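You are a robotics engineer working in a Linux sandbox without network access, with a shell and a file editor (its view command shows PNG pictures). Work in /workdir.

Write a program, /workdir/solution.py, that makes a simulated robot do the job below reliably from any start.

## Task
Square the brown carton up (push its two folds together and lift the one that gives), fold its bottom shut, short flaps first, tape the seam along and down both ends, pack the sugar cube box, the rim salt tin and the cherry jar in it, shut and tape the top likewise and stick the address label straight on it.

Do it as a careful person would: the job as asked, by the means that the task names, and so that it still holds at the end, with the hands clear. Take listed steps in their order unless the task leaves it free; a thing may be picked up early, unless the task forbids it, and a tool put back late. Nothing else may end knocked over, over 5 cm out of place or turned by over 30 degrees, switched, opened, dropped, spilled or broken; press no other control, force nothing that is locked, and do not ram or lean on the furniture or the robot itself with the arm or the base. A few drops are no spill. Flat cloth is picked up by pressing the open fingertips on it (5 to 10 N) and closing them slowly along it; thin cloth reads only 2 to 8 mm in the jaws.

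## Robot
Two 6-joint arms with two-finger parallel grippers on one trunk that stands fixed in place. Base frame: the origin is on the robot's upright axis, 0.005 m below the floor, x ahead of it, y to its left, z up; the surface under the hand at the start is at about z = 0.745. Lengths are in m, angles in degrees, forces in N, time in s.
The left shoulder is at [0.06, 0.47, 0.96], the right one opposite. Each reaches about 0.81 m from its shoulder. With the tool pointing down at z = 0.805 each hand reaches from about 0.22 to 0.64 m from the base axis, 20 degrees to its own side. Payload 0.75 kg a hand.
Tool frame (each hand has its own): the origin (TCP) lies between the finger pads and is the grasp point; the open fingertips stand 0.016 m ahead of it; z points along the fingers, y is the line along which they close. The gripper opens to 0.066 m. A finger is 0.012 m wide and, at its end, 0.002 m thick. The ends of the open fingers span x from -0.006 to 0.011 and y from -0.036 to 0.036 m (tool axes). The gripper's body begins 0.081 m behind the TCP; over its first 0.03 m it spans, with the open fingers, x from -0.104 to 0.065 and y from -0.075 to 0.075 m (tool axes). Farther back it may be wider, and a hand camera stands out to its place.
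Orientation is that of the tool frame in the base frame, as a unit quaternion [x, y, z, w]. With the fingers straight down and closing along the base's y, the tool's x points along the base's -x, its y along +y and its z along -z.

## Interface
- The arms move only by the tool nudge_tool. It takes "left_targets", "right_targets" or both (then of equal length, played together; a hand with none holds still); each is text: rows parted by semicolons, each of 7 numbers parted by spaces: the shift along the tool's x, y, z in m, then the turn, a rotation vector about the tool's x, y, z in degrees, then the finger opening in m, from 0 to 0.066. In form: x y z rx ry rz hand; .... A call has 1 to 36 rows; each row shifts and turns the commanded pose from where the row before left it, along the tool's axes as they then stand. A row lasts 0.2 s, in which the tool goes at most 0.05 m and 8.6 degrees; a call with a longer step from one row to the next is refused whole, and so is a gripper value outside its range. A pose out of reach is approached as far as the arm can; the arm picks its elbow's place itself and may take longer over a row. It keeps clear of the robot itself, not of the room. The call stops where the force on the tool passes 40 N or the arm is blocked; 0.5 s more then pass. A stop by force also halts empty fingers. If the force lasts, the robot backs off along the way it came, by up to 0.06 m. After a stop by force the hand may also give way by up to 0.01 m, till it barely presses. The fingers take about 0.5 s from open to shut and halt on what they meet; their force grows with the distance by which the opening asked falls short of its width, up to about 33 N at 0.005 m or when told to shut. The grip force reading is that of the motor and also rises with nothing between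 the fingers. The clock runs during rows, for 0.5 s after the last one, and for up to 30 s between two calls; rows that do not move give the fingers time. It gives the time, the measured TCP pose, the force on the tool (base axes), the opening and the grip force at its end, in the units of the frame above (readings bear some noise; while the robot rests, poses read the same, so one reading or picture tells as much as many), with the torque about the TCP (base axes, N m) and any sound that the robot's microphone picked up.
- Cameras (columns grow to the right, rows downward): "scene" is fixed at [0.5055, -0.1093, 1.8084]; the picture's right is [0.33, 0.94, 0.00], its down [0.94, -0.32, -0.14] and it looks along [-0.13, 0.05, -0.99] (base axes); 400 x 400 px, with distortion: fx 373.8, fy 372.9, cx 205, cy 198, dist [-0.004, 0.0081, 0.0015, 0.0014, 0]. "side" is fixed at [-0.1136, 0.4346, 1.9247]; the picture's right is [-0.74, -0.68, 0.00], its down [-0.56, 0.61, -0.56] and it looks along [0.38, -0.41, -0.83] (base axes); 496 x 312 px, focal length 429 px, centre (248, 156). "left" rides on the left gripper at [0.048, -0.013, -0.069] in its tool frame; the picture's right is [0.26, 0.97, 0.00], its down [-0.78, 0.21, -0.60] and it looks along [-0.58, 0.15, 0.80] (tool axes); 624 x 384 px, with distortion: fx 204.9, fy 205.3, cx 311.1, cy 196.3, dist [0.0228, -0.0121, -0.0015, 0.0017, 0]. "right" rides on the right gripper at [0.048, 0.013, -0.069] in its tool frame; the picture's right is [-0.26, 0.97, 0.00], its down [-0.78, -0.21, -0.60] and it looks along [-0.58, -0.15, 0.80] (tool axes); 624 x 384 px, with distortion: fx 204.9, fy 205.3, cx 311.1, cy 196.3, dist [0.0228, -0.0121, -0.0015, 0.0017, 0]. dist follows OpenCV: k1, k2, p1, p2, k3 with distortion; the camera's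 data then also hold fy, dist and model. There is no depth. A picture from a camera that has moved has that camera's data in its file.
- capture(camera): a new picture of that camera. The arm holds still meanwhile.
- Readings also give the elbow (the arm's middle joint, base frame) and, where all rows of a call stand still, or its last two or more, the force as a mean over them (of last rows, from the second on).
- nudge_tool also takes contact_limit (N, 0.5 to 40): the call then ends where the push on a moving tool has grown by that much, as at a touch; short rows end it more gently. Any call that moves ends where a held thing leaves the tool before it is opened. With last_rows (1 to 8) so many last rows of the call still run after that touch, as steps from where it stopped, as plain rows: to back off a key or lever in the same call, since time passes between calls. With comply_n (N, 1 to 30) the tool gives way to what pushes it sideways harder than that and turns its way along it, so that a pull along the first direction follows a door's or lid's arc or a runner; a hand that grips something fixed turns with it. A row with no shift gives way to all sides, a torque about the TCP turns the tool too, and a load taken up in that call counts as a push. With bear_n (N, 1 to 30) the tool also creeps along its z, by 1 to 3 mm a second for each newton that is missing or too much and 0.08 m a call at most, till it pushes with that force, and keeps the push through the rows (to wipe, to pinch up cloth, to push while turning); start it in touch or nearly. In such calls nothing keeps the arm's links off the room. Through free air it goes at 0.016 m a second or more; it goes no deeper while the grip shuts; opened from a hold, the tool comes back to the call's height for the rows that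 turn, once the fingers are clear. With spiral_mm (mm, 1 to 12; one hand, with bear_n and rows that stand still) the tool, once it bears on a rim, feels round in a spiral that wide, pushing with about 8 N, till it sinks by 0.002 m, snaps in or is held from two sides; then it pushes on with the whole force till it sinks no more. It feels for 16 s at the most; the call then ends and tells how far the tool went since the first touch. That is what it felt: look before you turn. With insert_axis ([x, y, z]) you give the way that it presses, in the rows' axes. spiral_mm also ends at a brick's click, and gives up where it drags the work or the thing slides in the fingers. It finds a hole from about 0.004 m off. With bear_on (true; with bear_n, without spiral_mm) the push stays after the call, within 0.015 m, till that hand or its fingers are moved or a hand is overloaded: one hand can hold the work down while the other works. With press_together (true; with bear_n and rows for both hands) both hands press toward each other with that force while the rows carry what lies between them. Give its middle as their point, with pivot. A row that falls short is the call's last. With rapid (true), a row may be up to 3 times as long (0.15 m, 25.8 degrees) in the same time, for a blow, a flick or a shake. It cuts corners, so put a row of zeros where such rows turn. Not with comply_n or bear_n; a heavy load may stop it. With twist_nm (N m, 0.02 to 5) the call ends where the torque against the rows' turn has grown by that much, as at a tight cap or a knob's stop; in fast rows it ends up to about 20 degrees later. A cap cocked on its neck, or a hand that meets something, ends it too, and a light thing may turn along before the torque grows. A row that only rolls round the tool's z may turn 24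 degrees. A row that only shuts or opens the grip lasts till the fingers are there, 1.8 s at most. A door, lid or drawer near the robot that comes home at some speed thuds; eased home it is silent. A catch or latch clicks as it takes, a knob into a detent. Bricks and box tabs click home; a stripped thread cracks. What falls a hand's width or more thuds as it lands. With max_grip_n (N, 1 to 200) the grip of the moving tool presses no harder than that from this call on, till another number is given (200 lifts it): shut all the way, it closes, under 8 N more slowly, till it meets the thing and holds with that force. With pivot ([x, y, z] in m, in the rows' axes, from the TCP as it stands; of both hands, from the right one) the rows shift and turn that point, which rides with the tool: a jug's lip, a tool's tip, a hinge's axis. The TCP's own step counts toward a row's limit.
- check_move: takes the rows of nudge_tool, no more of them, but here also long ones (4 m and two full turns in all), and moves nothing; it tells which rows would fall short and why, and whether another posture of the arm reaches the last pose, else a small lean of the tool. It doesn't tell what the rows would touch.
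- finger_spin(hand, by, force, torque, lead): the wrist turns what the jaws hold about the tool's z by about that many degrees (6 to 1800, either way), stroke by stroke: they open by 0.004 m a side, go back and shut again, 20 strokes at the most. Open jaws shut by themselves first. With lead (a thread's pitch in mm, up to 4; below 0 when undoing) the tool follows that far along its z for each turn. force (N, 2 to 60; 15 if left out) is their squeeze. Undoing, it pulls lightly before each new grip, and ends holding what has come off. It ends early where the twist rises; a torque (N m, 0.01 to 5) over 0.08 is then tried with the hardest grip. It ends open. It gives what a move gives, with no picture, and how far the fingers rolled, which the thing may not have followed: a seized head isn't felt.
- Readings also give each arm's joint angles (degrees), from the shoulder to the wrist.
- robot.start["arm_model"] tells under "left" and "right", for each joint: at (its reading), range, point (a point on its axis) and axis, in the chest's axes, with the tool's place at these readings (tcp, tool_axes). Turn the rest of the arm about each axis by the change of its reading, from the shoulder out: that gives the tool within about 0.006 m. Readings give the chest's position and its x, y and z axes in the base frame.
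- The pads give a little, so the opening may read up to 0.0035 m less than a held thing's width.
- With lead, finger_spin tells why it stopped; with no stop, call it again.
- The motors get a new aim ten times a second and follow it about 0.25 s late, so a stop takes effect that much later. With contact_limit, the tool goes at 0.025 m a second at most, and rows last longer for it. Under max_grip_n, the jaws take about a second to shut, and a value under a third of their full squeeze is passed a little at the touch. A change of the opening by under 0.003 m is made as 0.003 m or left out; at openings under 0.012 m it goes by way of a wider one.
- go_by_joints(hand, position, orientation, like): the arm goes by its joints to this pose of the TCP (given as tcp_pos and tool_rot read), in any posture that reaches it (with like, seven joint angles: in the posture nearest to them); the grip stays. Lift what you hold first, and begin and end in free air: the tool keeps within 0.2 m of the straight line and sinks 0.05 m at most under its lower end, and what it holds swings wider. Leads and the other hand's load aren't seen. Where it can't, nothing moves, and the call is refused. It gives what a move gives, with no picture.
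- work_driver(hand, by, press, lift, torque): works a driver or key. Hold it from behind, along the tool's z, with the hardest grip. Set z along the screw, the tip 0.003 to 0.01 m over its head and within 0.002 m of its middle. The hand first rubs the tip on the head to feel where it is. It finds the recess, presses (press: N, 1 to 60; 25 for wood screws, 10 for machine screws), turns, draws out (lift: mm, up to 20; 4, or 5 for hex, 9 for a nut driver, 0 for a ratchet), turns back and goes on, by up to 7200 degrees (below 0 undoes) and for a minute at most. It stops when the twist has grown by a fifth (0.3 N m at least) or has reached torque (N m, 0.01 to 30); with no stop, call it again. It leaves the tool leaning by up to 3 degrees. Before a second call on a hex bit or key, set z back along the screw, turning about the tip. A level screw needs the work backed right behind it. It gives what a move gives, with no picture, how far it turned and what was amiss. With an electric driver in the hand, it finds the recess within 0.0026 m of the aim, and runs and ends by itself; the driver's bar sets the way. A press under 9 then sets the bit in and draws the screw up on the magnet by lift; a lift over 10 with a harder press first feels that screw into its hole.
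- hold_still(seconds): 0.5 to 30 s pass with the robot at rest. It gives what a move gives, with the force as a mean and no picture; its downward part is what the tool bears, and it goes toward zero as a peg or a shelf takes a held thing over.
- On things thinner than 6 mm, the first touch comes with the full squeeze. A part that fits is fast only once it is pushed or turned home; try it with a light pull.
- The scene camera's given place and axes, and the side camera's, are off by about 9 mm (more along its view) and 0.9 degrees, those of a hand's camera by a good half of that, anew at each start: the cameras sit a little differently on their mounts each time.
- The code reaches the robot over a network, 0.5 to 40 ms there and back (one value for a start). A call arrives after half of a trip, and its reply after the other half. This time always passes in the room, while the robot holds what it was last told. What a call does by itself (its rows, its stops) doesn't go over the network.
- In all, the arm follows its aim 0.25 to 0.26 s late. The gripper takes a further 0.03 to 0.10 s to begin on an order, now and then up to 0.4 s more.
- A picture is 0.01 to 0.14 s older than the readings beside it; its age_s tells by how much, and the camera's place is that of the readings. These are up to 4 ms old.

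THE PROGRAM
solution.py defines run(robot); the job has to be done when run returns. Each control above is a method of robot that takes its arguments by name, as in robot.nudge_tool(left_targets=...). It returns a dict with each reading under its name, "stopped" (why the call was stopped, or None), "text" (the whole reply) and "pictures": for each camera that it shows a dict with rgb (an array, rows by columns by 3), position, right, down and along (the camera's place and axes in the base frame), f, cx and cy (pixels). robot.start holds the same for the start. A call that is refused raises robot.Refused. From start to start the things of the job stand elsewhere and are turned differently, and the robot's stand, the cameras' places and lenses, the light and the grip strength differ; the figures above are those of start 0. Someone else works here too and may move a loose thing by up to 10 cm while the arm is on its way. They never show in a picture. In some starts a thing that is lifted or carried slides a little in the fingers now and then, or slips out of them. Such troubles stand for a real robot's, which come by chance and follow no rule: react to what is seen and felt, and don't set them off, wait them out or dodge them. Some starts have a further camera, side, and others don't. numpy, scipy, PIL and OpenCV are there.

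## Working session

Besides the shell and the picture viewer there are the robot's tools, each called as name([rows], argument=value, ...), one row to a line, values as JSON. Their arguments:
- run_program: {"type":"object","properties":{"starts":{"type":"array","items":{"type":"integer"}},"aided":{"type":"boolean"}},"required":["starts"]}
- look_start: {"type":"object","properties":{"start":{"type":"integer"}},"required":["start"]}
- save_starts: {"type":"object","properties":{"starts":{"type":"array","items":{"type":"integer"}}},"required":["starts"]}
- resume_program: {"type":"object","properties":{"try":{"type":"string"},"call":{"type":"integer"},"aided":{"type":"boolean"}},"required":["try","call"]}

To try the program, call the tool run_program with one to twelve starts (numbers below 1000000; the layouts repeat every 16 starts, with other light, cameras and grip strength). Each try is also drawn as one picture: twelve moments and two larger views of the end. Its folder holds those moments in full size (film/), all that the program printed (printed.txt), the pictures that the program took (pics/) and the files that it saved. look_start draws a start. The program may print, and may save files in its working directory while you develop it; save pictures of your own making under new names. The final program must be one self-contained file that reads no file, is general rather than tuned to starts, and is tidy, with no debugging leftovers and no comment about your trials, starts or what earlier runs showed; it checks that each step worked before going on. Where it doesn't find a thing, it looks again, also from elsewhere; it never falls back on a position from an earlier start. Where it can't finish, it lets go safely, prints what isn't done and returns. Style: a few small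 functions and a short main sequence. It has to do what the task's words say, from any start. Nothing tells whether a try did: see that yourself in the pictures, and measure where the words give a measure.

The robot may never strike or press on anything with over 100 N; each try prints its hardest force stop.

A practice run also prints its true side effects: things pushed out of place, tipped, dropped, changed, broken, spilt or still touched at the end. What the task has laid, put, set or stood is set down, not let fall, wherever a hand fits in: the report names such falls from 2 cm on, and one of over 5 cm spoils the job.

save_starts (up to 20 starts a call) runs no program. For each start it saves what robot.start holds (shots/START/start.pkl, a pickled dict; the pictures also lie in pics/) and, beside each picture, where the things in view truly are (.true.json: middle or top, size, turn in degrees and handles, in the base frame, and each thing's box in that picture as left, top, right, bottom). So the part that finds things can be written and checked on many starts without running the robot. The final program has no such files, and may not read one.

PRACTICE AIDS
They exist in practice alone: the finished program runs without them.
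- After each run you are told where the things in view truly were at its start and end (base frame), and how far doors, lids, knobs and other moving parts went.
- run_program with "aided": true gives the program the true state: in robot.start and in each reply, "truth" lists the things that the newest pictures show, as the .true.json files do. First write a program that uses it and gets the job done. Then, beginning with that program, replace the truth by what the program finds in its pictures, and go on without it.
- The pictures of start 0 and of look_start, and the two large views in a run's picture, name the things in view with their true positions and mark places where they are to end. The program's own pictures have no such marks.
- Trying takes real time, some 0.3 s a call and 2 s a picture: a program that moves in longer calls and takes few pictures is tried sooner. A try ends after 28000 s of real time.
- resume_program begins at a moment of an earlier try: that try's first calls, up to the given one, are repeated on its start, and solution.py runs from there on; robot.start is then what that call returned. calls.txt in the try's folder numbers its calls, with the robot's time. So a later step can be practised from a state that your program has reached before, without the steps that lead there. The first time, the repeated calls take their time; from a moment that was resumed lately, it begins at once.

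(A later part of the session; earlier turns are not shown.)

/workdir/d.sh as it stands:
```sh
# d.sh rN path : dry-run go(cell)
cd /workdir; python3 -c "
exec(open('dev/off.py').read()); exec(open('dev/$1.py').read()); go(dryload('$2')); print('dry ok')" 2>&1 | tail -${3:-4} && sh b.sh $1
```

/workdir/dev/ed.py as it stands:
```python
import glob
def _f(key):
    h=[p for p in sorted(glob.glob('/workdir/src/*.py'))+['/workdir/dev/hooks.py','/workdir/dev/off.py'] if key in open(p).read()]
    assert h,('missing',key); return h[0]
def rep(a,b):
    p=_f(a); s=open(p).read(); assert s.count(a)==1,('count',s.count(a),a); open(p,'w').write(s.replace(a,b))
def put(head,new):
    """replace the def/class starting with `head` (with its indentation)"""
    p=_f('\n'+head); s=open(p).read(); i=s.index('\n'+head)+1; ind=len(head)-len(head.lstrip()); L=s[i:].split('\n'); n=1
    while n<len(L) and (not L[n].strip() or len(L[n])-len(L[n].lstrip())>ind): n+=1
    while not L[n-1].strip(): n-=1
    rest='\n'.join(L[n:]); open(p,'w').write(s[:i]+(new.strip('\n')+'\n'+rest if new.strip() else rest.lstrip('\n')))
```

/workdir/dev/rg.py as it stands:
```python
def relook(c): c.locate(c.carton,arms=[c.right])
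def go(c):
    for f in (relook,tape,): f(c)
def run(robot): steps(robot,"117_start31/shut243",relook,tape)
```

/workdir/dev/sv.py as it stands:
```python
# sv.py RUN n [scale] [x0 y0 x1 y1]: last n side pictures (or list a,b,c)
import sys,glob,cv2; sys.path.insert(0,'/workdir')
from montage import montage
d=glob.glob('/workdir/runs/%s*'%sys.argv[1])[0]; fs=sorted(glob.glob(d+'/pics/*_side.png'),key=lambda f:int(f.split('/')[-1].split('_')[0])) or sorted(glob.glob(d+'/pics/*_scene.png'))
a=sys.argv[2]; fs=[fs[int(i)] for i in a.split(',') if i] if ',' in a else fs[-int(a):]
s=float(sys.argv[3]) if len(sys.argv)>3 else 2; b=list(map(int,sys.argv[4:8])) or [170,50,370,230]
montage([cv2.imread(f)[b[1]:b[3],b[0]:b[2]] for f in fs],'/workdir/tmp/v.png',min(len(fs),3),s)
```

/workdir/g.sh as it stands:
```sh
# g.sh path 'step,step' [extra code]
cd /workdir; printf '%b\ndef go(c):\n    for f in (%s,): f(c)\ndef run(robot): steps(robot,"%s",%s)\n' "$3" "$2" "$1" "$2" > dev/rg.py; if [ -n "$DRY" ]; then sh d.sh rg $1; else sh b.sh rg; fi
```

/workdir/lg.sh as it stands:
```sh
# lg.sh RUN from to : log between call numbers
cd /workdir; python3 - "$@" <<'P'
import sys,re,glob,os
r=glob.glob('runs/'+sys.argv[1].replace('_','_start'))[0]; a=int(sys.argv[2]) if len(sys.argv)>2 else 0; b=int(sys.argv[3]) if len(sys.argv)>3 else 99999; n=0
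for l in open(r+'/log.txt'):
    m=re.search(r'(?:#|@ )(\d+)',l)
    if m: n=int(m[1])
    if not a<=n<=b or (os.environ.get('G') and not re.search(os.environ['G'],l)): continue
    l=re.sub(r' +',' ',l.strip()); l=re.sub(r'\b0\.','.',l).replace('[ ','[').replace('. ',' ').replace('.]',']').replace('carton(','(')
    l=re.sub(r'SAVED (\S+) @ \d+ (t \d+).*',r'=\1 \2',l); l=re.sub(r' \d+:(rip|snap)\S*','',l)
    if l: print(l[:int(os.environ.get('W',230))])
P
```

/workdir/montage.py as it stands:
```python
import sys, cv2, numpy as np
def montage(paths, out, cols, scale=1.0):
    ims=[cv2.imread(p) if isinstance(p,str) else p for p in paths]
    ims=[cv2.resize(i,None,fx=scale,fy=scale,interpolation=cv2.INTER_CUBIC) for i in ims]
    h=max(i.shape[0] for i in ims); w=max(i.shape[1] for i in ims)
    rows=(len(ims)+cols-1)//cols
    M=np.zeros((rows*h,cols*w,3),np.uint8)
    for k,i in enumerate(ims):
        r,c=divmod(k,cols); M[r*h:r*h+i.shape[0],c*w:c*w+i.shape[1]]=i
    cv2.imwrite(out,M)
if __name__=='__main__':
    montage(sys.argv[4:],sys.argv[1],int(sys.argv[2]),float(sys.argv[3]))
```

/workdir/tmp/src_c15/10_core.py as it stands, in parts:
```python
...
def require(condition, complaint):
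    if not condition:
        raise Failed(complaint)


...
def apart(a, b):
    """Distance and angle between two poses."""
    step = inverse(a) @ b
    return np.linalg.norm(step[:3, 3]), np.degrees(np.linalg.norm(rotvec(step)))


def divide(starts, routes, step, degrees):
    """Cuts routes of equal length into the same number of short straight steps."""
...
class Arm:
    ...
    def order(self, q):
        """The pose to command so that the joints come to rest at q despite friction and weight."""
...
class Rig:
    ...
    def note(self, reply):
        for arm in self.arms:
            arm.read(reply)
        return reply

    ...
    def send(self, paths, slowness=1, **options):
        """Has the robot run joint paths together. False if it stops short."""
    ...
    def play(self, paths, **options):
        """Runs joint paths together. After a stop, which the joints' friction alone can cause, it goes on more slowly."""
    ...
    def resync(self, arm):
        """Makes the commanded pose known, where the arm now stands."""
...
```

```bash
cd /workdir && W=200 sh lg.sh 121_239; python3 dev/sv.py 121_start239 6 2
```

```text
touch l -.7 touch r .7#114 reach r[-1 -7 -2] err [-1 15 -4] yaw -.6 th 2 fl 0 ? 0 0 | 0 ? 0 0
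#116 reach r[2 -8 ] err [ 22 10] yaw -.6 th 13 fl 0 0 0 0 | 0 ? 0 0
#119 reach r[2 -5 1] err [ 23 1] yaw -.6 th 23 fl 0 0 0 0 | 0 ? 0 0
#121 open_f l[6 6 2] r[2 -2 2] err [-10 15 -3] yaw .4 th 47 fl 0 0 0 0 | 0 ? 0 0
0 l e[4 3 3] f[-3 11 -3] r e[1 -2 1] f[1 -1 -8] [12 1 125 13 49 21]
#123 roll 90 th 48 l[-182 -60 -3 -179 -45 -30] f12 r[177 57 -8 114 71 -23] f8 lag 5
2 l e[3 2 3] f[-6 16 2] r e[2 -2 1] f[1 -2 -10] [12  125 13 49 20]
4 l e[3 2 2] f[-8 19 4] r e[1 -2 1] f[- -1 -10] [12  125 13 50 19]
#126 roll 90 th 46 l[-183 -58 -4 -173 -43 -28] f21 r[179 56 -9 115 71 -22] f10 lag 4
6 l e[3 2 2] f[-6 14 7] r e[1 -3 -] f[ -1 -10] [11  125 13 50 18]
8 l e[5 2 3] f[-7 17 6] r e[1 -4 ] f[-1 -2 -10] [11  125 13 51 17]
#129 roll 90 th 45 l[-188 -55 -8 -172 -40 -29] f19 r[179 54 -9 116 71 -20] f11 lag 6
10 l e[5 5 -1] f[11 -14 -6] r e[2 -4 1] f[-1 -5 -10] [12 - 124 14 52 15]
12 l e[5 6 -3] f[10 -15 -6] r e[2 -5 1] f[- -4 -9] [12 - 123 15 54 11]
#132 roll 90 th 51 l[-180 -57 -7 -165 -43 -28] f19 r[172 61 -9 108 79 -12] f10 lag 11
14 l e[5 6 -5] f[10 -14 -7] r e[2 -4 ] f[-1 -4 -9] [13 -1 122 16 55 10]
16 l e[4 7 -6] f[12 -14 -7] r e[1 -4 ] f[-1 -4 -9] [14 -1 121 18 56 10]
#135 roll 90 th 62 l[-162 -52 -3 -150 -38 -26] f20 r[158 68 -9 95 88 -9] f10 lag 11
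18 l e[3 2 ] f[-2 1 -8] r e[1 -3 1] f[-3 -4 -7] [15 -1 121 19 56 11]
20 l e[3 2 -2] f[- 2 -8] r e[1 -4 1] f[-6 -6 -5] [16 -1 120 19 56 11]
#138 roll 90 th 60 l[-151 -33  -142 -22 -26] f8 r[151 52 -11 91 80 -11] f10 lag 6
22 l e[5 1 3] f[-1 4 -6] r e[1 -4 -1] f[-12 -9 2] [17 -1 120 20 56 12]
FAILED x ['op', 'open_flat', 'move', 'move', 'play', 'play', 'send']
#140 err [-9 8 8] yaw .4 th 62 fl 0 0 0 0 | 0 ? 0 0
=fail t 193
```

View /workdir/tmp/v.png

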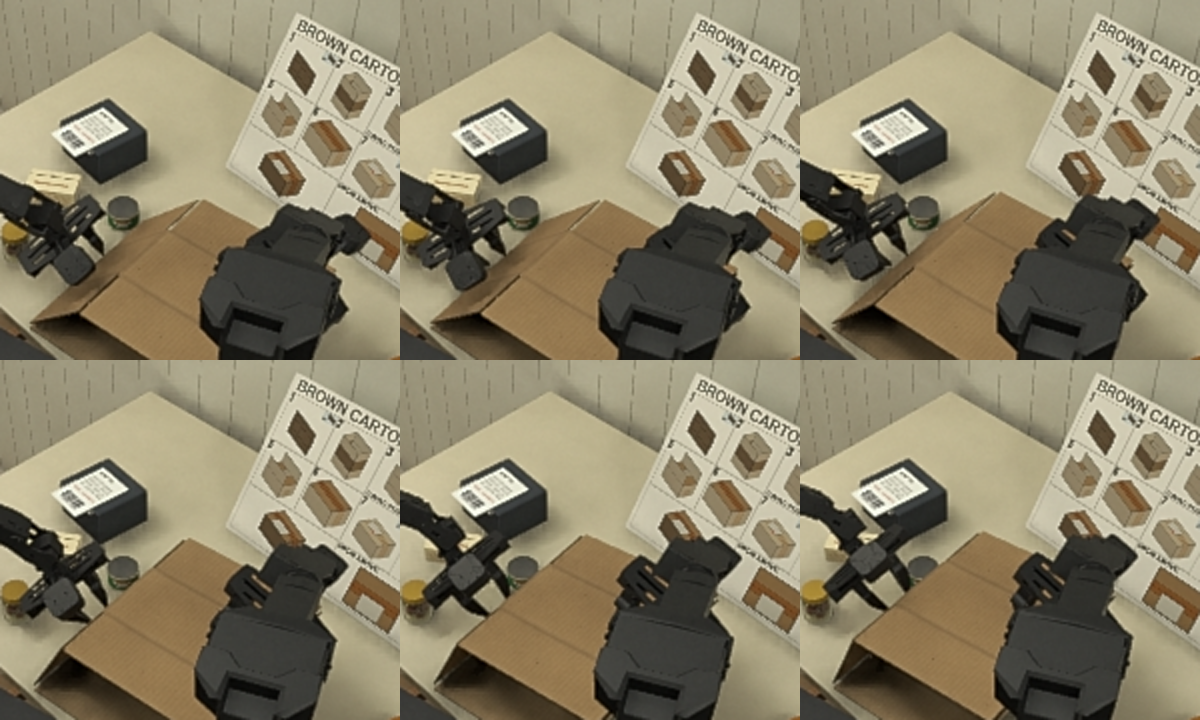

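```bash
cd /workdir && sh e.sh <<'E'
put("    def send(",'''    def send(self, paths, gently=False, **options):
        """Has the robot run joint paths together, gently in slow, short bursts. False if it stops short."""
        rows, burst = {arm: [] for arm in paths}, 3 if gently else 36
        for i in range(max(map(len, paths.values()))):
            goals = {arm: path[min(i, len(path) - 1)] for arm, path in paths.items()}
            swing = max(np.abs(q - arm.q).max() for arm, q in goals.items()) / np.radians(10)
            orders = {arm: arm.order(q) for arm, q in goals.items()}
            count = 1 + int(max(swing, *(max(np.divide(apart(arm.sent, orders[arm]), (0.049, 8.5))) for arm in paths)))
            for arm in paths:
                rows[arm] += arm.rows(orders[arm], count * (1 + gently))
        for i in range(0, max(map(len, rows.values())), burst):
            targets = {arm.side + "_targets": ";".join(rows[arm][i:i + burst]) for arm in paths}
            reply = self.note(self.robot.nudge_tool(**targets, **options))
            if reply["stopped"] or "out of reach" in reply["text"]:
                return False
        return True
''')
put("    def play(self, paths, **options):\n        \"\"\"Runs",'''    def play(self, paths, **options):
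        """Runs joint paths together. After a stop, which friction alone can cause, it goes on gently while it makes headway."""
        headways = []
        while not self.send(paths, bool(headways), **options):
            paths = {arm: paths.get(arm, [arm.q]) for arm in self.arms}
            for arm in self.arms:
                self.resync(arm)
            require(not any(arm.lost_load for arm in paths), "something has slipped out of the fingers")
            headways.append(max(np.argmin(np.abs(np.subtract(path, arm.q)).sum(1)) for arm, path in paths.items()))
            require(np.sum(np.less(headways, 2)) < 4, "a move was cut short")
            paths = {arm: path[min(headways[-1], len(path) - 1):] for arm, path in paths.items()}
''')
E
grep -n "def play" -A14 src/10_core.py | head -30; sh g.sh 120_start239/loc92 'op' 'def op(c): c.locate(Carton(open_flat(c,c.carton.pose,0,.03),90,UNFOLDED,UNFOLDED))'
```

```text
337:    def play(self, paths, **options):
338-        """Runs joint paths together. After a stop, which friction alone can cause, it goes on gently while it makes headway."""
339-        headways = []
340-        while not self.send(paths, bool(headways), **options):
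341-            paths = {arm: paths.get(arm, [arm.q]) for arm in self.arms}
342-            for arm in self.arms:
343-                self.resync(arm)
344-            require(not any(arm.lost_load for arm in paths), "something has slipped out of the fingers")
345-            headways.append(max(np.argmin(np.abs(np.subtract(path, arm.q)).sum(1)) for arm, path in paths.items()))
346-            require(np.sum(np.less(headways, 2)) < 4, "a move was cut short")
347-            paths = {arm: path[min(headways[-1], len(path) - 1):] for arm, path in paths.items()}
348-
349-    def jump(self, arm, q):
350-        """Lets the robot find its own way to a posture. False if it finds none."""
351-        before = arm.goal, arm.drift
built
```

resume_program(try="120_start239", call=92, aided=true)

```text
start 239: the program ran to its end; ended at 192 s after 34 calls; force stops 1, the hardest at 40 N; side effects: gift carton right is still touched; gift carton left is still touched; picture: runs/122_start239/film.png
truly, at the start (base frame, m): brown carton middle [0.339, -0.169, 0.743], turned -97.0 degrees; sugar cube box middle [0.498, 0.117, 0.758], turned 112.0 degrees; brown carton inside top [0.289, -0.163, 0.83], turned -97.0 degrees; rim salt tin middle [0.511, -0.024, 0.758], turned -62.0 degrees; cherry jar middle [0.355, 0.08, 0.771], turned 146.0 degrees; address label middle [0.602, 0.111, 0.816], turned -109.0 degrees; brown carton left wall middle [0.343, -0.134, 0.75], turned to 2.0 degrees (shut 90.0, open 0.0); brown carton left top flap middle [0.437, -0.145, 0.75], turned to 0.0 degrees (shut 90.0, open 0.0); brown carton front top flap middle [0.437, -0.181, 0.743], turned to 0.0 degrees (shut 90.0, open 0.0); brown carton back wall middle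 [0.318, -0.337, 0.753], turned to 178.0 degrees (shut 90.0, open 0.0); brown carton left bottom flap middle [0.249, -0.122, 0.75], turned to 0.0 degrees (shut 90.0, open 0.0); brown carton front bottom flap middle [0.241, -0.157, 0.743], turned to 0.0 degrees (shut 90.0, open 0.0); brown carton back top flap middle [0.416, -0.349, 0.753], turned to 0.0 degrees (shut 90.0, open 0.0); brown carton back bottom flap middle [0.22, -0.325, 0.753], turned to 0.0 degrees (shut 90.0, open 0.0); label feeder middle [0.626, 0.103, 0.779], turned -109.0 degrees
truly, at the end (base frame, m): brown carton middle [0.395, -0.126, 0.757], turned -95.0 degrees; sugar cube box middle [0.498, 0.117, 0.758], turned 112.0 degrees; brown carton inside top [0.347, -0.111, 0.843], turned -95.0 degrees; rim salt tin middle [0.516, 0.01, 0.758], turned -51.0 degrees; cherry jar middle [0.355, 0.08, 0.771], turned 146.0 degrees; address label middle [0.602, 0.111, 0.816], turned -109.0 degrees; brown carton left wall middle [0.404, -0.034, 0.825], turned to 63.6 degrees (shut 90.0, open 0.0); brown carton right wall middle [0.381, -0.275, 0.853], turned to 63.6 degrees (shut 90.0, open 0.0); brown carton left top flap middle [0.498, -0.043, 0.825], turned to 1.0 degrees (shut 90.0, open 0.0); brown carton back wall middle [0.39, -0.182, 0.921], turned to 116.4 degrees (shut 90.0, open 0.0); brown carton left bottom flap middle [0.31, -0.025, 0.825], turned to 0.0 degrees (shut 90.0, open 0.0); brown carton right top flap middle [0.476, -0.283, 0.852], turned to -0.0 degrees (shut 90.0, open 0.0); brown carton back top flap middle [0.489, -0.191, 0.921], turned to 0.2 degrees (shut 90.0, open 0.0); brown carton right bottom flap middle [0.287, -0.266, 0.852], turned to -0.0 degrees (shut 90.0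, open 0.0); brown carton back bottom flap middle [0.292, -0.173, 0.921], turned to 0.0 degrees (shut 90.0, open 0.0); brown carton front top flap middle [0.494, -0.135, 0.757], turned to 0.0 degrees (shut 90.0, open 0.0)
truly, parts that move: brown carton left wall turns from 90 (shut) to 0 (open) degrees: 2 at the start, 2 to 68.7 on the way, 63.6 at the end; brown carton left top flap turns from 90 (shut) to 0 (open) degrees: 0 at the start, 0 to 1 on the way, 1 at the end; brown carton front top flap turns from 90 (shut) to 0 (open) degrees: 0 at the start, 0 to 0 on the way, 0 at the end; brown carton back wall turns from 90 (shut) to 0 (open) degrees: 178 at the start, 111.3 to 178 on the way, 116.4 at the end; brown carton left bottom flap turns from 90 (shut) to 0 (open) degrees: 0 at the start, 0 to 0 on the way, 0 at the end; brown carton front bottom flap turns from 90 (shut) to 0 (open) degrees: 0 at the start, 0 to 0 on the way, 0 at the end; brown carton back top flap turns from 90 (shut) to 0 (open) degrees: 0 at the start, 0 to 0.2 on the way, 0.2 at the end; brown carton back bottom flap turns from 90 (shut) to 0 (open) degrees: 0 at the start, 0 to 0 on the way, 0 at the end
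```

```bash
cd /workdir && W=130 sh lg.sh 122_239; W=250 sh lg.sh 120_239 152 312 | grep -v "^spot\|^="
```

```text
touch l -.7 touch r .8#114 reach r[-1 -6 -2] err [-1 16 -4] yaw -.6 th 2 fl 0 ? 0 0 | 0 ? 0 0
#116 reach r[1 -8 1] err [ 23 11] yaw -.6 th 12 fl 0 0 0 0 | 0 ? 0 0
#119 reach r[2 -6 1] err [ 24 2] yaw -.6 th 21 fl 0 0 0 0 | 0 ? 0 0
#121 open_f l[8 6 3] r[1 -2 1] err [-8 15 -3] yaw .4 th 46 fl 0 0 0 0 | 0 ? 0 0
#123 nudge_tool stopped in row 3 (right hand): the force on the tool passed its limit at 40 N (the readings are from after the sto
FAILED something has slipped out of the fingers ['op', 'open_flat', 'move', 'move', 'play', 'play', 'require']
#126 err [4 51 10] yaw 1.4 th 64 fl 0 0 0 0 | 1 ? 0 0
=fail t 192
#152 LOC (.397 -.108 -8) moved (.004 .069 -1) skew 0 hits [155] err [1 -3 -4] yaw -1.5 th 16 fl 0 0 0 0 | 0 0 0 0
#161 LOC (.397 -.109 -7) moved (.000 -.001 0) skew 0 hits [150] err [ -2 -4] yaw -1.8 th 16 fl 0 0 0 0 | 0 0 ? 0
?open_flat 0s no; ?open_the_carton 6s no; plan open_the_carton 0s room 15 [(.380 -.180 5) .06]
?open_the_carton 0s no; plan move_it_away 0s room 15 [(.369 -.601 -6)]
plan remove 0s room 15 [shove_gun gun(.399 -.571 -6) (.369 -.601 -6) 0]
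?open_the_carton 0s [(.380 -.180 5) .06] room 15; ?open_the_carton 0s no;
FAILED there is no room to open the carton ['square_up', 'lay_out', 'make_room', 'choose', 'choose', 'rehearse']
#176 err [ -2 -4] yaw -1.8 th 16 fl ? 0 ? 0 | ? 0 ? 0
#193 LOC (.397 -.109 -7) moved (.001 .000 -0) skew 0 hits [148] err [- -2 -4] yaw -1.7 th 16 fl 0 0 0 0 | 0 0 ? 0
#202 LOC (.397 -.109 -7) moved (.000 -.000 -0) skew 0 hits [147] err [- -2 -4] yaw -1.6 th 16 fl 0 0 0 0 | 0 ? ? 0
?open_flat 0s no; ?open_the_carton 7s no; plan open_the_carton 0s room 15 [(.380 -.180 5) .06]
?open_the_carton 0s [(.380 -.180 5) .06] room 15; ?open_the_carton 0s [(.380 -.180 5) .06] room 15; ?open_the_carton 0s no; plan move_it_away 9s room -2 [(.508 .041 0)]
plan remove 1s room -4 [move_good tin(.508 -.019 0) (.508 .041 40) 1 0 62]
FAILED the rim salt tin has been moved ['square_up', 'lay_out', 'make_room', 'move_away', 'perform', 'remove', 'h', 'move_good', 'reach_good', 'confirm']
#217 err [- -2 -4] yaw -1.6 th 16 fl 0 0 0 0 | 0 ? 0 0
#234 LOC (.397 -.109 -7) moved (-.001 -.000 0) skew 0 hits [148] err [ -2 -4] yaw -1.8 th 16 fl 0 0 0 0 | 0 ? ? 0
#243 LOC (.397 -.108 -7) moved (-.000 .000 -0) skew 0 hits [146] err [1 -3 -4] yaw -1.5 th 16 fl 0 0 0 0 | 0 ? ? 0
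?open_flat 0s no; ?open_the_carton 0s [(.380 -.180 5) .06] room 15; plan slide_flat 0s room 14 [(.397 -.108 -7) (.380 -.180 5) .009 0 98 0]
touch l -1.9 touch r -.5#285 LOC (.377 -.178 5) moved (-.003 .002 -0) skew 0 hits [260] err [  -4] yaw -.6 th 3 fl 0 0 0 0 | 0 ? ? 0
?open_flat 0s [(.377 -.178 5) 0 .03] room 14; touch l 1.5 touch r .7#309 reach r[- -10 1] err [-1 11 -4] yaw -.6 th 3 fl 0 ? 0 0 | 0 ? 0 0
#311 reach r[3 -5 3] err [-1 12 -4] yaw -.6 th 31 fl 0 0 0 0 | 0 ? 0 0
```

```bash
cd /workdir && ls && wc -l src/*.py dev/*.py && cat b.sh g.sh e.sh
```

```text
__pycache__
b.sh
crop.py
d.sh
dev
e.sh
fl.sh
g.sh
last.sh
lg.sh
montage.py
old
par.sh
pics
po.sh
runs
shots
solution.py
src
stack.py
start0
tmp
tr.sh
   424 src/10_core.py
   169 src/20_view.py
    96 src/22_things.py
    60 src/25_eyes.py
   180 src/28_cell.py
   105 src/30_plan.py
   227 src/40_carton.py
   182 src/45_flaps.py
   118 src/50_tape.py
   155 src/60_pack.py
    56 src/70_label.py
    40 src/90_main.py
    29 dev/an1.py
    22 dev/an2.py
    16 dev/an3.py
    59 dev/an4.py
    28 dev/an5.py
    19 dev/an6.py
    27 dev/cart.py
    54 dev/design.py
    11 dev/dry.py
    30 dev/ds.py
    29 dev/e1.py
    27 dev/e10.py
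    23 dev/e11.py
    18 dev/e12.py
    23 dev/e13.py
    15 dev/e14.py
    29 dev/e15.py
    17 dev/e16.py
    18 dev/e17.py
    20 dev/e18.py
    20 dev/e19.py
    25 dev/e2.py
    17 dev/e20.py
    18 dev/e21.py
    12 dev/e22.py
     9 dev/e23.py
     9 dev/e24.py
    25 dev/e25.py
    10 dev/e26.py
    16 dev/e27.py
     5 dev/e28.py
     6 dev/e29.py
    37 dev/e3.py
     6 dev/e30.py
    20 dev/e31.py
    20 dev/e32.py
    17 dev/e33.py
    18 dev/e4.py
    11 dev/e5.py
    30 dev/e6.py
    11 dev/e7.py
    19 dev/e8.py
    21 dev/e9.py
    12 dev/ed.py
    96 dev/gunlib.py
   183 dev/hooks.py
    12 dev/jf.py
     7 dev/js.py
     8 dev/jt.py
    33 dev/kin.py
    10 dev/lib.py
    43 dev/lib0.py
   111 dev/off.py
    12 dev/ov.py
     7 dev/r1.py
    14 dev/r2.py
     4 dev/rg.py
    13 dev/rr.py
    16 dev/rx.py
     7 dev/sv.py
    17 dev/top.py
    20 dev/vis0.py
     7 dev/vw.py
  3340 total
cd /workdir; cat src/*.py dev/hooks.py dev/$1.py > solution.py; python3 -m py_compile solution.py && echo built
# g.sh path 'step,step' [extra code]
cd /workdir; printf '%b\ndef go(c):\n    for f in (%s,): f(c)\ndef run(robot): steps(robot,"%s",%s)\n' "$3" "$2" "$1" "$2" > dev/rg.py; if [ -n "$DRY" ]; then sh d.sh rg $1; else sh b.sh rg; fi
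cd /workdir; (echo "exec(open('/workdir/dev/ed.py').read())"; cat) | python3 -
```

```bash
cd /workdir && cat src/10_core.py
```

```text
"""Erects a flat carton, tapes its bottom, packs three goods, tapes its top and labels it."""
import contextlib
import copy
import itertools
from functools import cached_property

import cv2
import numpy as np
from numpy.lib.stride_tricks import sliding_window_view
from scipy.optimize import least_squares
from scipy.spatial.transform import Rotation

X, Y, Z = np.eye(3)
OPEN = 0.066
CLEAR = 1.16


class Failed(Exception):
    """A step did not work."""


class Cramped(Failed):
    """A motion was not begun, for lack of room."""


def require(condition, complaint):
    if not condition:
        raise Failed(complaint)


# ---------------------------------------------------------------- geometry

def unit(v):
    return np.asarray(v, float) / np.linalg.norm(v)


def shift(x=0.0, y=0.0, z=0.0):
    pose = np.eye(4)
    pose[:3, 3] = x, y, z
    return pose


def turn(axis, degrees, about=(0.0, 0.0, 0.0)):
    pose = np.eye(4)
    pose[:3, :3] = cv2.Rodrigues(unit(axis) * np.radians(degrees))[0]
    pose[:3, 3] = about - pose[:3, :3] @ about
    return pose


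def twist(six):
    """The pose given by a shift and a rotation vector."""
    pose = shift(*six[:3])
    pose[:3, :3] = cv2.Rodrigues(np.array(six[3:], float))[0]
    return pose


def place(x, y, z, yaw):
    return shift(x, y, z) @ turn(Z, yaw)


def inverse(pose):
    return np.linalg.inv(pose)


def apply(pose, points):
    return np.asarray(points, float) @ pose[:3, :3].T + pose[:3, 3]


def rotvec(pose):
    return Rotation.from_matrix(pose[:3, :3]).as_rotvec()


def yaw_of(pose):
    return np.degrees(np.arctan2(pose[1, 0], pose[0, 0]))


def wrap(degrees, period=360.0):
    return (degrees + period / 2) % period - period / 2


def heading(yaw, dip=0.0):
    """Unit vector with this bearing that points so many degrees below level."""
    yaw, dip = np.radians([yaw, dip])
    return np.array([np.cos(yaw) * np.cos(dip), np.sin(yaw) * np.cos(dip), -np.sin(dip)])


def tool(point, yaw, dip, roll=0.0):
    """Tool pose whose fingers point along heading(yaw, dip); at roll 0 they close level."""
    return shift(*point) @ turn(Z, yaw) @ turn(Y, 90 + dip) @ turn(Z, roll)


def tips(point, yaw, dip, roll=0.0):
    """As tool, but the point is where the fingertips end."""
    return tool(point, yaw, dip, roll) @ shift(z=-0.016)


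def between(a, b, share):
    pose = a @ twist(np.r_[0, 0, 0, rotvec(inverse(a) @ b) * share])
    pose[:3, 3] = a[:3, 3] + share * (b[:3, 3] - a[:3, 3])
    return pose


def alike(pose, other):
    """A level pose, turned half round if that brings it nearer to another."""
    return pose @ turn(Z, 180 * (pose[:3, 0] @ other[:3, 0] < 0))


def apart(a, b):
    """Distance and angle between two poses."""
    step = inverse(a) @ b
    return np.linalg.norm(step[:3, 3]), np.degrees(np.linalg.norm(rotvec(step)))


def divide(starts, routes, step, degrees):
    """Cuts routes of equal length into the same number of short straight steps."""
    fine = [[] for _ in routes]
    for goals in zip(*routes):
        count = 1 + int(max(max(np.divide(apart(a, b), (step, degrees))) for a, b in zip(starts, goals)))
        for poses, a, b in zip(fine, starts, goals):
            poses += [between(a, b, (i + 1) / count) for i in range(count)]
        starts = goals
    return fine


def grid(*axes):
    return np.stack(np.meshgrid(*axes, indexing="ij"), -1).reshape(-1, len(axes))


def around(pose, xs, ys, yaws=(0,)):
    """Poses shifted and turned from a pose in all these ways, the nearest first."""
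    changes = sorted(grid(xs, ys, yaws), key=lambda change: np.linalg.norm(change * (1, 1, 0.003)))
    return [shift(x, y) @ turn(Z, yaw, pose[:3, 3]) @ pose for x, y, yaw in changes]


def span(reach, pitch):
    return np.arange(-reach, reach + pitch / 2, pitch)


# ---------------------------------------------------------------- arms

UPPER_ARM, FOREARM, HAND = np.array([0.05955, 0.0, 0.3]), 0.3, 0.1997
JOINT_LOW = np.radians([-170, -98, 12, -171, -101, -171])
JOINT_HIGH = np.radians([170, 69.5, 161, 171, 122, 171])
PUSHING_ELBOW = np.radians(52)
FRICTION = np.radians([0.17, 1.12, 0.55, 0.2, 0.25, 0.2])
SAG = np.radians([0, 0.2, 0.125, 0.8, 0.45, 0])
STIFFNESS = np.array([160.0, 230.0, 400.0, 72.0, 110.0, 20.0])
FINGER_BALLS = np.array([(side * x, radius, z, radius) for side in (-1, 1) for x, z, radius in
                         ((0.005, 0.014, 0.002), (0.007, -0.004, 0.005), (0.01, -0.024, 0.009), (0.017, -0.054, 0.014))])
HAND_BALLS = [(x, y, -0.09, 0.015) for x in (-0.01, 0.01) for y in (-0.06, -0.03, 0.03, 0.06)] + [
    (0.054, -0.013, -0.084, 0.015), (0.054, 0.013, -0.084, 0.015), (-0.085, 0, -0.117, 0.03),
    (-0.005, 0, -0.125, 0.033), (-0.005, 0, -0.165, 0.033), (0, 0, -0.2, 0.035)]
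NO_LOAD = 0.0, np.zeros((1, 4))


def spin(axis, angle):
    c, s = np.cos(angle), np.sin(angle)
    return np.array([[[1, 0, 0], [0, c, -s], [0, s, c]],
                     [[c, 0, s], [0, 1, 0], [-s, 0, c]],
                     [[c, -s, 0], [s, c, 0], [0, 0, 1]]][axis])


class Arm:
    """Kinematics and servo model of one arm. Joint angles are true ones: reading plus offset.

    Its load is a mass and balls (x, y, z, radius) in the tool's frame, the first at the centre of gravity."""

    def __init__(self, side, start):
        self.side = side
        self.signs = np.array([-1, 1, 1, -1, 1, -1]) if side == "left" else np.ones(6)
        self.shoulder = np.add(start["chest position"], start["arm_model"][side]["point"][1])
        self.offset = np.zeros(6)
        self.load, self.held, self.taken = NO_LOAD, None, None
        self.grip = OPEN
        self.read(start)
        self.restart()

    def read(self, reply):
        self.reading = np.radians(np.delete(reply[self.side + "_joint angles"], 2)) * self.signs
        self.width = reply[self.side + "_grip_width"]
        self.force = np.array(reply[self.side + "_wrist_force"])

    def restart(self):
        self.sent, self.goal = self.fk(self.reading), self.reading.copy()
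        self.drift, self.push = np.zeros(6), np.zeros(3)

    @property
    def q(self):
        return self.goal + self.offset

    @property
    def aim(self):
        return self.fk(self.q)

    @property
    def pose(self):
        return self.fk(self.reading + self.offset)

    @property
    def lost_load(self):
        return self.load is not NO_LOAD and self.width < self.grip + 0.005

    def chain(self, q):
        """Tool pose, a point on each joint's axis, and the axes."""
        waist = spin(2, q[0])
        elbow = self.shoulder + waist @ spin(1, q[1]) @ UPPER_ARM
        fore = waist @ spin(1, q[1] + q[2] - np.pi / 2)
        wrist = elbow + FOREARM * fore[:, 0]
        hand = fore @ spin(0, q[3]) @ spin(1, q[4])
        pose = shift(*(wrist + HAND * hand[:, 0]))
        pose[:3, :3] = hand @ spin(0, q[5]) @ spin(1, np.pi / 2)
        points = np.array([self.shoulder, self.shoulder, elbow, wrist, wrist, wrist])
        return pose, points, np.array([Z, waist[:, 1], waist[:, 1], fore[:, 0], hand[:, 1], hand[:, 0]])

    def fk(self, q):
        return self.chain(q)[0]

    def balls(self, q):
        """Balls that fill the forearm, the hand and its load."""
        pose, points, _ = self.chain(q)
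        finger = FINGER_BALLS + (0, self.grip / 2, 0, 0)
        balls = np.vstack([finger, finger * (1, -1, 1, 1), HAND_BALLS, self.load[1]])
        forearm = np.linspace(points[3], points[2], 8)[1:5]
        return np.r_[np.c_[apply(pose, balls[:, :3]), balls[:, 3]], np.c_[forearm, [0.028] * 4]]

    def leeway(self, path):
        """About how far the hand could stray from a path before a joint reached its end or the wrist came straight."""
        q = np.array(path) - self.offset
        bend = np.min(q[:, 4] * np.sign(q[0, 4])) - 0.06
        return min(0.2 * np.min([q - JOINT_LOW, JOINT_HIGH - q]), 0.2 * bend, 1 - np.cos((q[:, 2].min() - JOINT_LOW[2]) / 2))

    def postures(self, pose):
        """The joint angles that give a pose, with the wrist bent either way."""
        wrist = pose[:3, 3] - HAND * pose[:3, 2] - self.shoulder
        out, span, upper = np.hypot(*wrist[:2]), np.linalg.norm(wrist), np.linalg.norm(UPPER_ARM)
        if not 0.1 < span < upper + FOREARM:
            return []
        lean = np.arctan2(out, wrist[2]) - np.arccos((upper ** 2 + span ** 2 - FOREARM ** 2) / (2 * upper * span))
        a, b = np.arctan2(wrist[1], wrist[0]), lean - np.arctan2(UPPER_ARM[0], UPPER_ARM[2])
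        c = (np.arctan2(out - upper * np.sin(lean), wrist[2] - upper * np.cos(lean)) - b) % (2 * np.pi)
        m = (spin(2, a) @ spin(1, b + c - np.pi / 2)).T @ pose[:3, :3] @ spin(1, -np.pi / 2)
        both = np.array([[a, b, c, np.arctan2(s * m[1, 0], -s * m[2, 0]), s * np.arccos(np.clip(m[0, 0], -1, 1)),
                          np.arctan2(s * m[0, 1], s * m[0, 2])] for s in (1, -1)])
        return [q for q in both if np.all((q - self.offset > JOINT_LOW) & (q - self.offset < JOINT_HIGH))]

    def ik(self, pose, near=None):
        """The posture for a pose that continues from `near`; None if there is none."""
        near = self.q if near is None else near
        return next((q for q in self.postures(pose) if abs(q[3] - near[3]) < np.pi / 2 and abs(q[5] - near[5]) < 2), None)

    def follows(self, q, route):
        """Whether the arm can go along the whole route from posture q."""
        for pose in divide([self.fk(q)], [route], 0.05, 12)[0]:
            q = self.ik(pose, q)
            if q is None:
                return False
        return True

    def entry(self, route):
        """The nearest posture from which the whole route can be followed."""
        for q in sorted(self.postures(route[0]), key=lambda q: np.abs(q - self.q).sum()):
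            if self.follows(q, route):
                return q
        raise Failed("the %s arm does not reach" % self.side)

    def climb(self, q, height):
        """Postures that take the hand from q straight up to a height, with the wrist held stiff."""
        path = [q]
        for _ in range(25):
            pose, points, axes = self.chain(path[-1])
            rise = min(height - min(pose[2, 3], points[3, 2]), 0.035)
            if rise < 0.005:
                break
            rates = np.cross(axes[:3], pose[:3, 3] - points[:3])
            change = np.linalg.solve(rates @ rates.T + 0.001 * np.eye(3), rates @ Z * rise)
            path.append(np.clip(path[-1] + np.r_[change, 0, 0, 0], JOINT_LOW + self.offset, JOINT_HIGH + self.offset))
        return path

    def order(self, q):
        """The pose to command so that the joints come to rest at q despite friction and weight."""
        pose, points, axes = self.chain(q)
        elbow, wrist = points[2], points[3]
        links = [(0.79, 0.25 * self.shoulder + 0.75 * elbow, 2), (0.73, 0.38 * elbow + 0.62 * wrist, 3),
                 (0.67, apply(pose, [-0.01, 0, -0.114]), 6)]

        def torque(mass, centre, joints=6):
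            return 9.81 * mass * np.sum(np.cross(points - centre, Z) * axes, 1) * (np.arange(6) < joints)

        self.drift = np.clip(self.drift + (q - self.q) / np.radians(0.1), -1, 1)
        self.goal = q - self.offset
        strain = torque(self.load[0], apply(pose, self.load[1][0, :3])) - np.cross(axes, pose[:3, 3] - points) @ self.push
        sag = SAG * sum(torque(*link) for link in links) + strain / STIFFNESS
        return self.fk(np.minimum(self.goal + self.drift * FRICTION - sag, JOINT_HIGH + 0.007))

    def rows(self, order, count):
        """Rows of nudge_tool that take the commanded pose to `order`."""
        start, rows = self.sent, []
        for i in range(count):
            step = inverse(self.sent) @ between(start, order, (i + 1) / count)
            rows.append(" ".join("%.6f" % v for v in (*step[:3, 3], *np.degrees(rotvec(step)), self.grip)))
            self.sent = self.sent @ step
        return rows


class Rig:
    """Both arms, moved in true base coordinates."""

    def __init__(self, robot):
        self.robot = robot
        self.arms = self.left, self.right = Arm("left", robot.start), Arm("right", robot.start)

    def note(self, reply):
        for arm in self.arms:
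            arm.read(reply)
        return reply

    def wait(self):
        self.note(self.robot.hold_still(seconds=0.5))

    def send(self, paths, gently=False, **options):
        """Has the robot run joint paths together, gently in slow, short bursts. False if it stops short."""
        rows, burst = {arm: [] for arm in paths}, 3 if gently else 36
        for i in range(max(map(len, paths.values()))):
            goals = {arm: path[min(i, len(path) - 1)] for arm, path in paths.items()}
            swing = max(np.abs(q - arm.q).max() for arm, q in goals.items()) / np.radians(10)
            orders = {arm: arm.order(q) for arm, q in goals.items()}
            count = 1 + int(max(swing, *(max(np.divide(apart(arm.sent, orders[arm]), (0.049, 8.5))) for arm in paths)))
            for arm in paths:
                rows[arm] += arm.rows(orders[arm], count * (1 + gently))
        for i in range(0, max(map(len, rows.values())), burst):
            targets = {arm.side + "_targets": ";".join(rows[arm][i:i + burst]) for arm in paths}
            reply = self.note(self.robot.nudge_tool(**targets, **options))
            if reply["stopped"] or "out of reach" in reply["text"]:
                return False
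        return True

    def play(self, paths, **options):
        """Runs joint paths together. After a stop, which friction alone can cause, it goes on gently while it makes headway."""
        headways = []
        while not self.send(paths, bool(headways), **options):
            paths = {arm: paths.get(arm, [arm.q]) for arm in self.arms}
            for arm in self.arms:
                self.resync(arm)
            require(not any(arm.lost_load for arm in paths), "something has slipped out of the fingers")
            headways.append(max(np.argmin(np.abs(np.subtract(path, arm.q)).sum(1)) for arm, path in paths.items()))
            require(np.sum(np.less(headways, 2)) < 4, "a move was cut short")
            paths = {arm: path[min(headways[-1], len(path) - 1):] for arm, path in paths.items()}

    def jump(self, arm, q):
        """Lets the robot find its own way to a posture. False if it finds none."""
        before = arm.goal, arm.drift
        pose = arm.order(q)
        try:
            self.note(self.robot.go_by_joints(hand=arm.side, position=pose[:3, 3].tolist(),
                                              orientation=Rotation.from_matrix(pose[:3, :3]).as_quat().tolist(),
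                                              like=np.insert(np.degrees(arm.goal) * arm.signs, 2, 0).tolist()))
        except self.robot.Refused:
            arm.goal, arm.drift = before
            return False
        arm.sent = pose
        return True

    def resync(self, arm):
        """Makes the commanded pose known, where the arm now stands."""
        push = arm.push
        arm.restart()
        self.jump(arm, arm.q)
        if push.any():
            arm.push = push
            self.send({arm: [arm.q]})

    def trace(self, routes, step, degrees):
        """Joint paths that take each tool along straight lines through its list of poses."""
        paths = {arm: [arm.q] for arm in routes}
        for arm, poses in zip(routes, divide([arm.aim for arm in routes], list(routes.values()), step, degrees)):
            for pose in poses:
                paths[arm].append(arm.ik(pose, paths[arm][-1]))
                if paths[arm][-1] is None:
                    raise Failed("the %s arm does not reach" % arm.side)
        return {arm: path[1:] + path[-1:] for arm, path in paths.items()}

    def move(self, routes, step=0.01, degrees=5.0):
        self.play(self.trace(routes, step, degrees))

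    def swing(self, goals, degrees=6.0):
        """Takes each arm to its joint angles by turning all joints evenly."""
        count = 1 + int(max(np.abs(q - arm.q).max() for arm, q in goals.items()) / np.radians(degrees))
        self.play({arm: [*np.linspace(arm.q, q, count + 1)[1:], q] for arm, q in goals.items()})

    def rise(self, *arms, height=CLEAR):
        self.play({arm: arm.climb(arm.q, height) for arm in arms})

    def park(self, arm):
        """Takes a hand out of the other's way."""
        self.rise(arm)
        self.swing({arm: arm.q * (0, 1, 1, 1, 1, 1)})

    def enter(self, routes, height=CLEAR):
        """Brings each hand to the first pose of its route, in a posture that suits all of it."""
        self.descend({arm: arm.entry(route) for arm, route in routes.items()}, height)

    def descend(self, goals, height=CLEAR):
        """Takes each arm to its joint angles from above."""
        self.rise(*goals, height=height)
        descents = {arm: arm.climb(q, height)[::-1] for arm, q in goals.items()}
        for arm, path in descents.items():
            if path[0][4] * arm.q[4] > 0.05 or not self.jump(arm, path[0]):
                self.swing({arm: path[0]})
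        self.play(descents)

    def settle(self, arm):
        """Makes up for what a hand has come to rest beside its aim."""
        lag = (arm.aim - arm.pose)[:3, 3]
        require(lag[2] > -0.015, "the fingers have landed on something")
        self.move({arm: [shift(*lag[:2]) @ arm.aim]})

    def jaws(self, arm, width, force=200):
        arm.grip = width
        self.play({arm: [arm.q] * 3}, max_grip_n=force)

    def bear(self, arm, newtons):
        """Has a hand press down where it stands, until told otherwise."""
        for arm.push in np.linspace(arm.push, -newtons * Z, 3)[1:]:
            self.move({arm: [arm.aim]})
```

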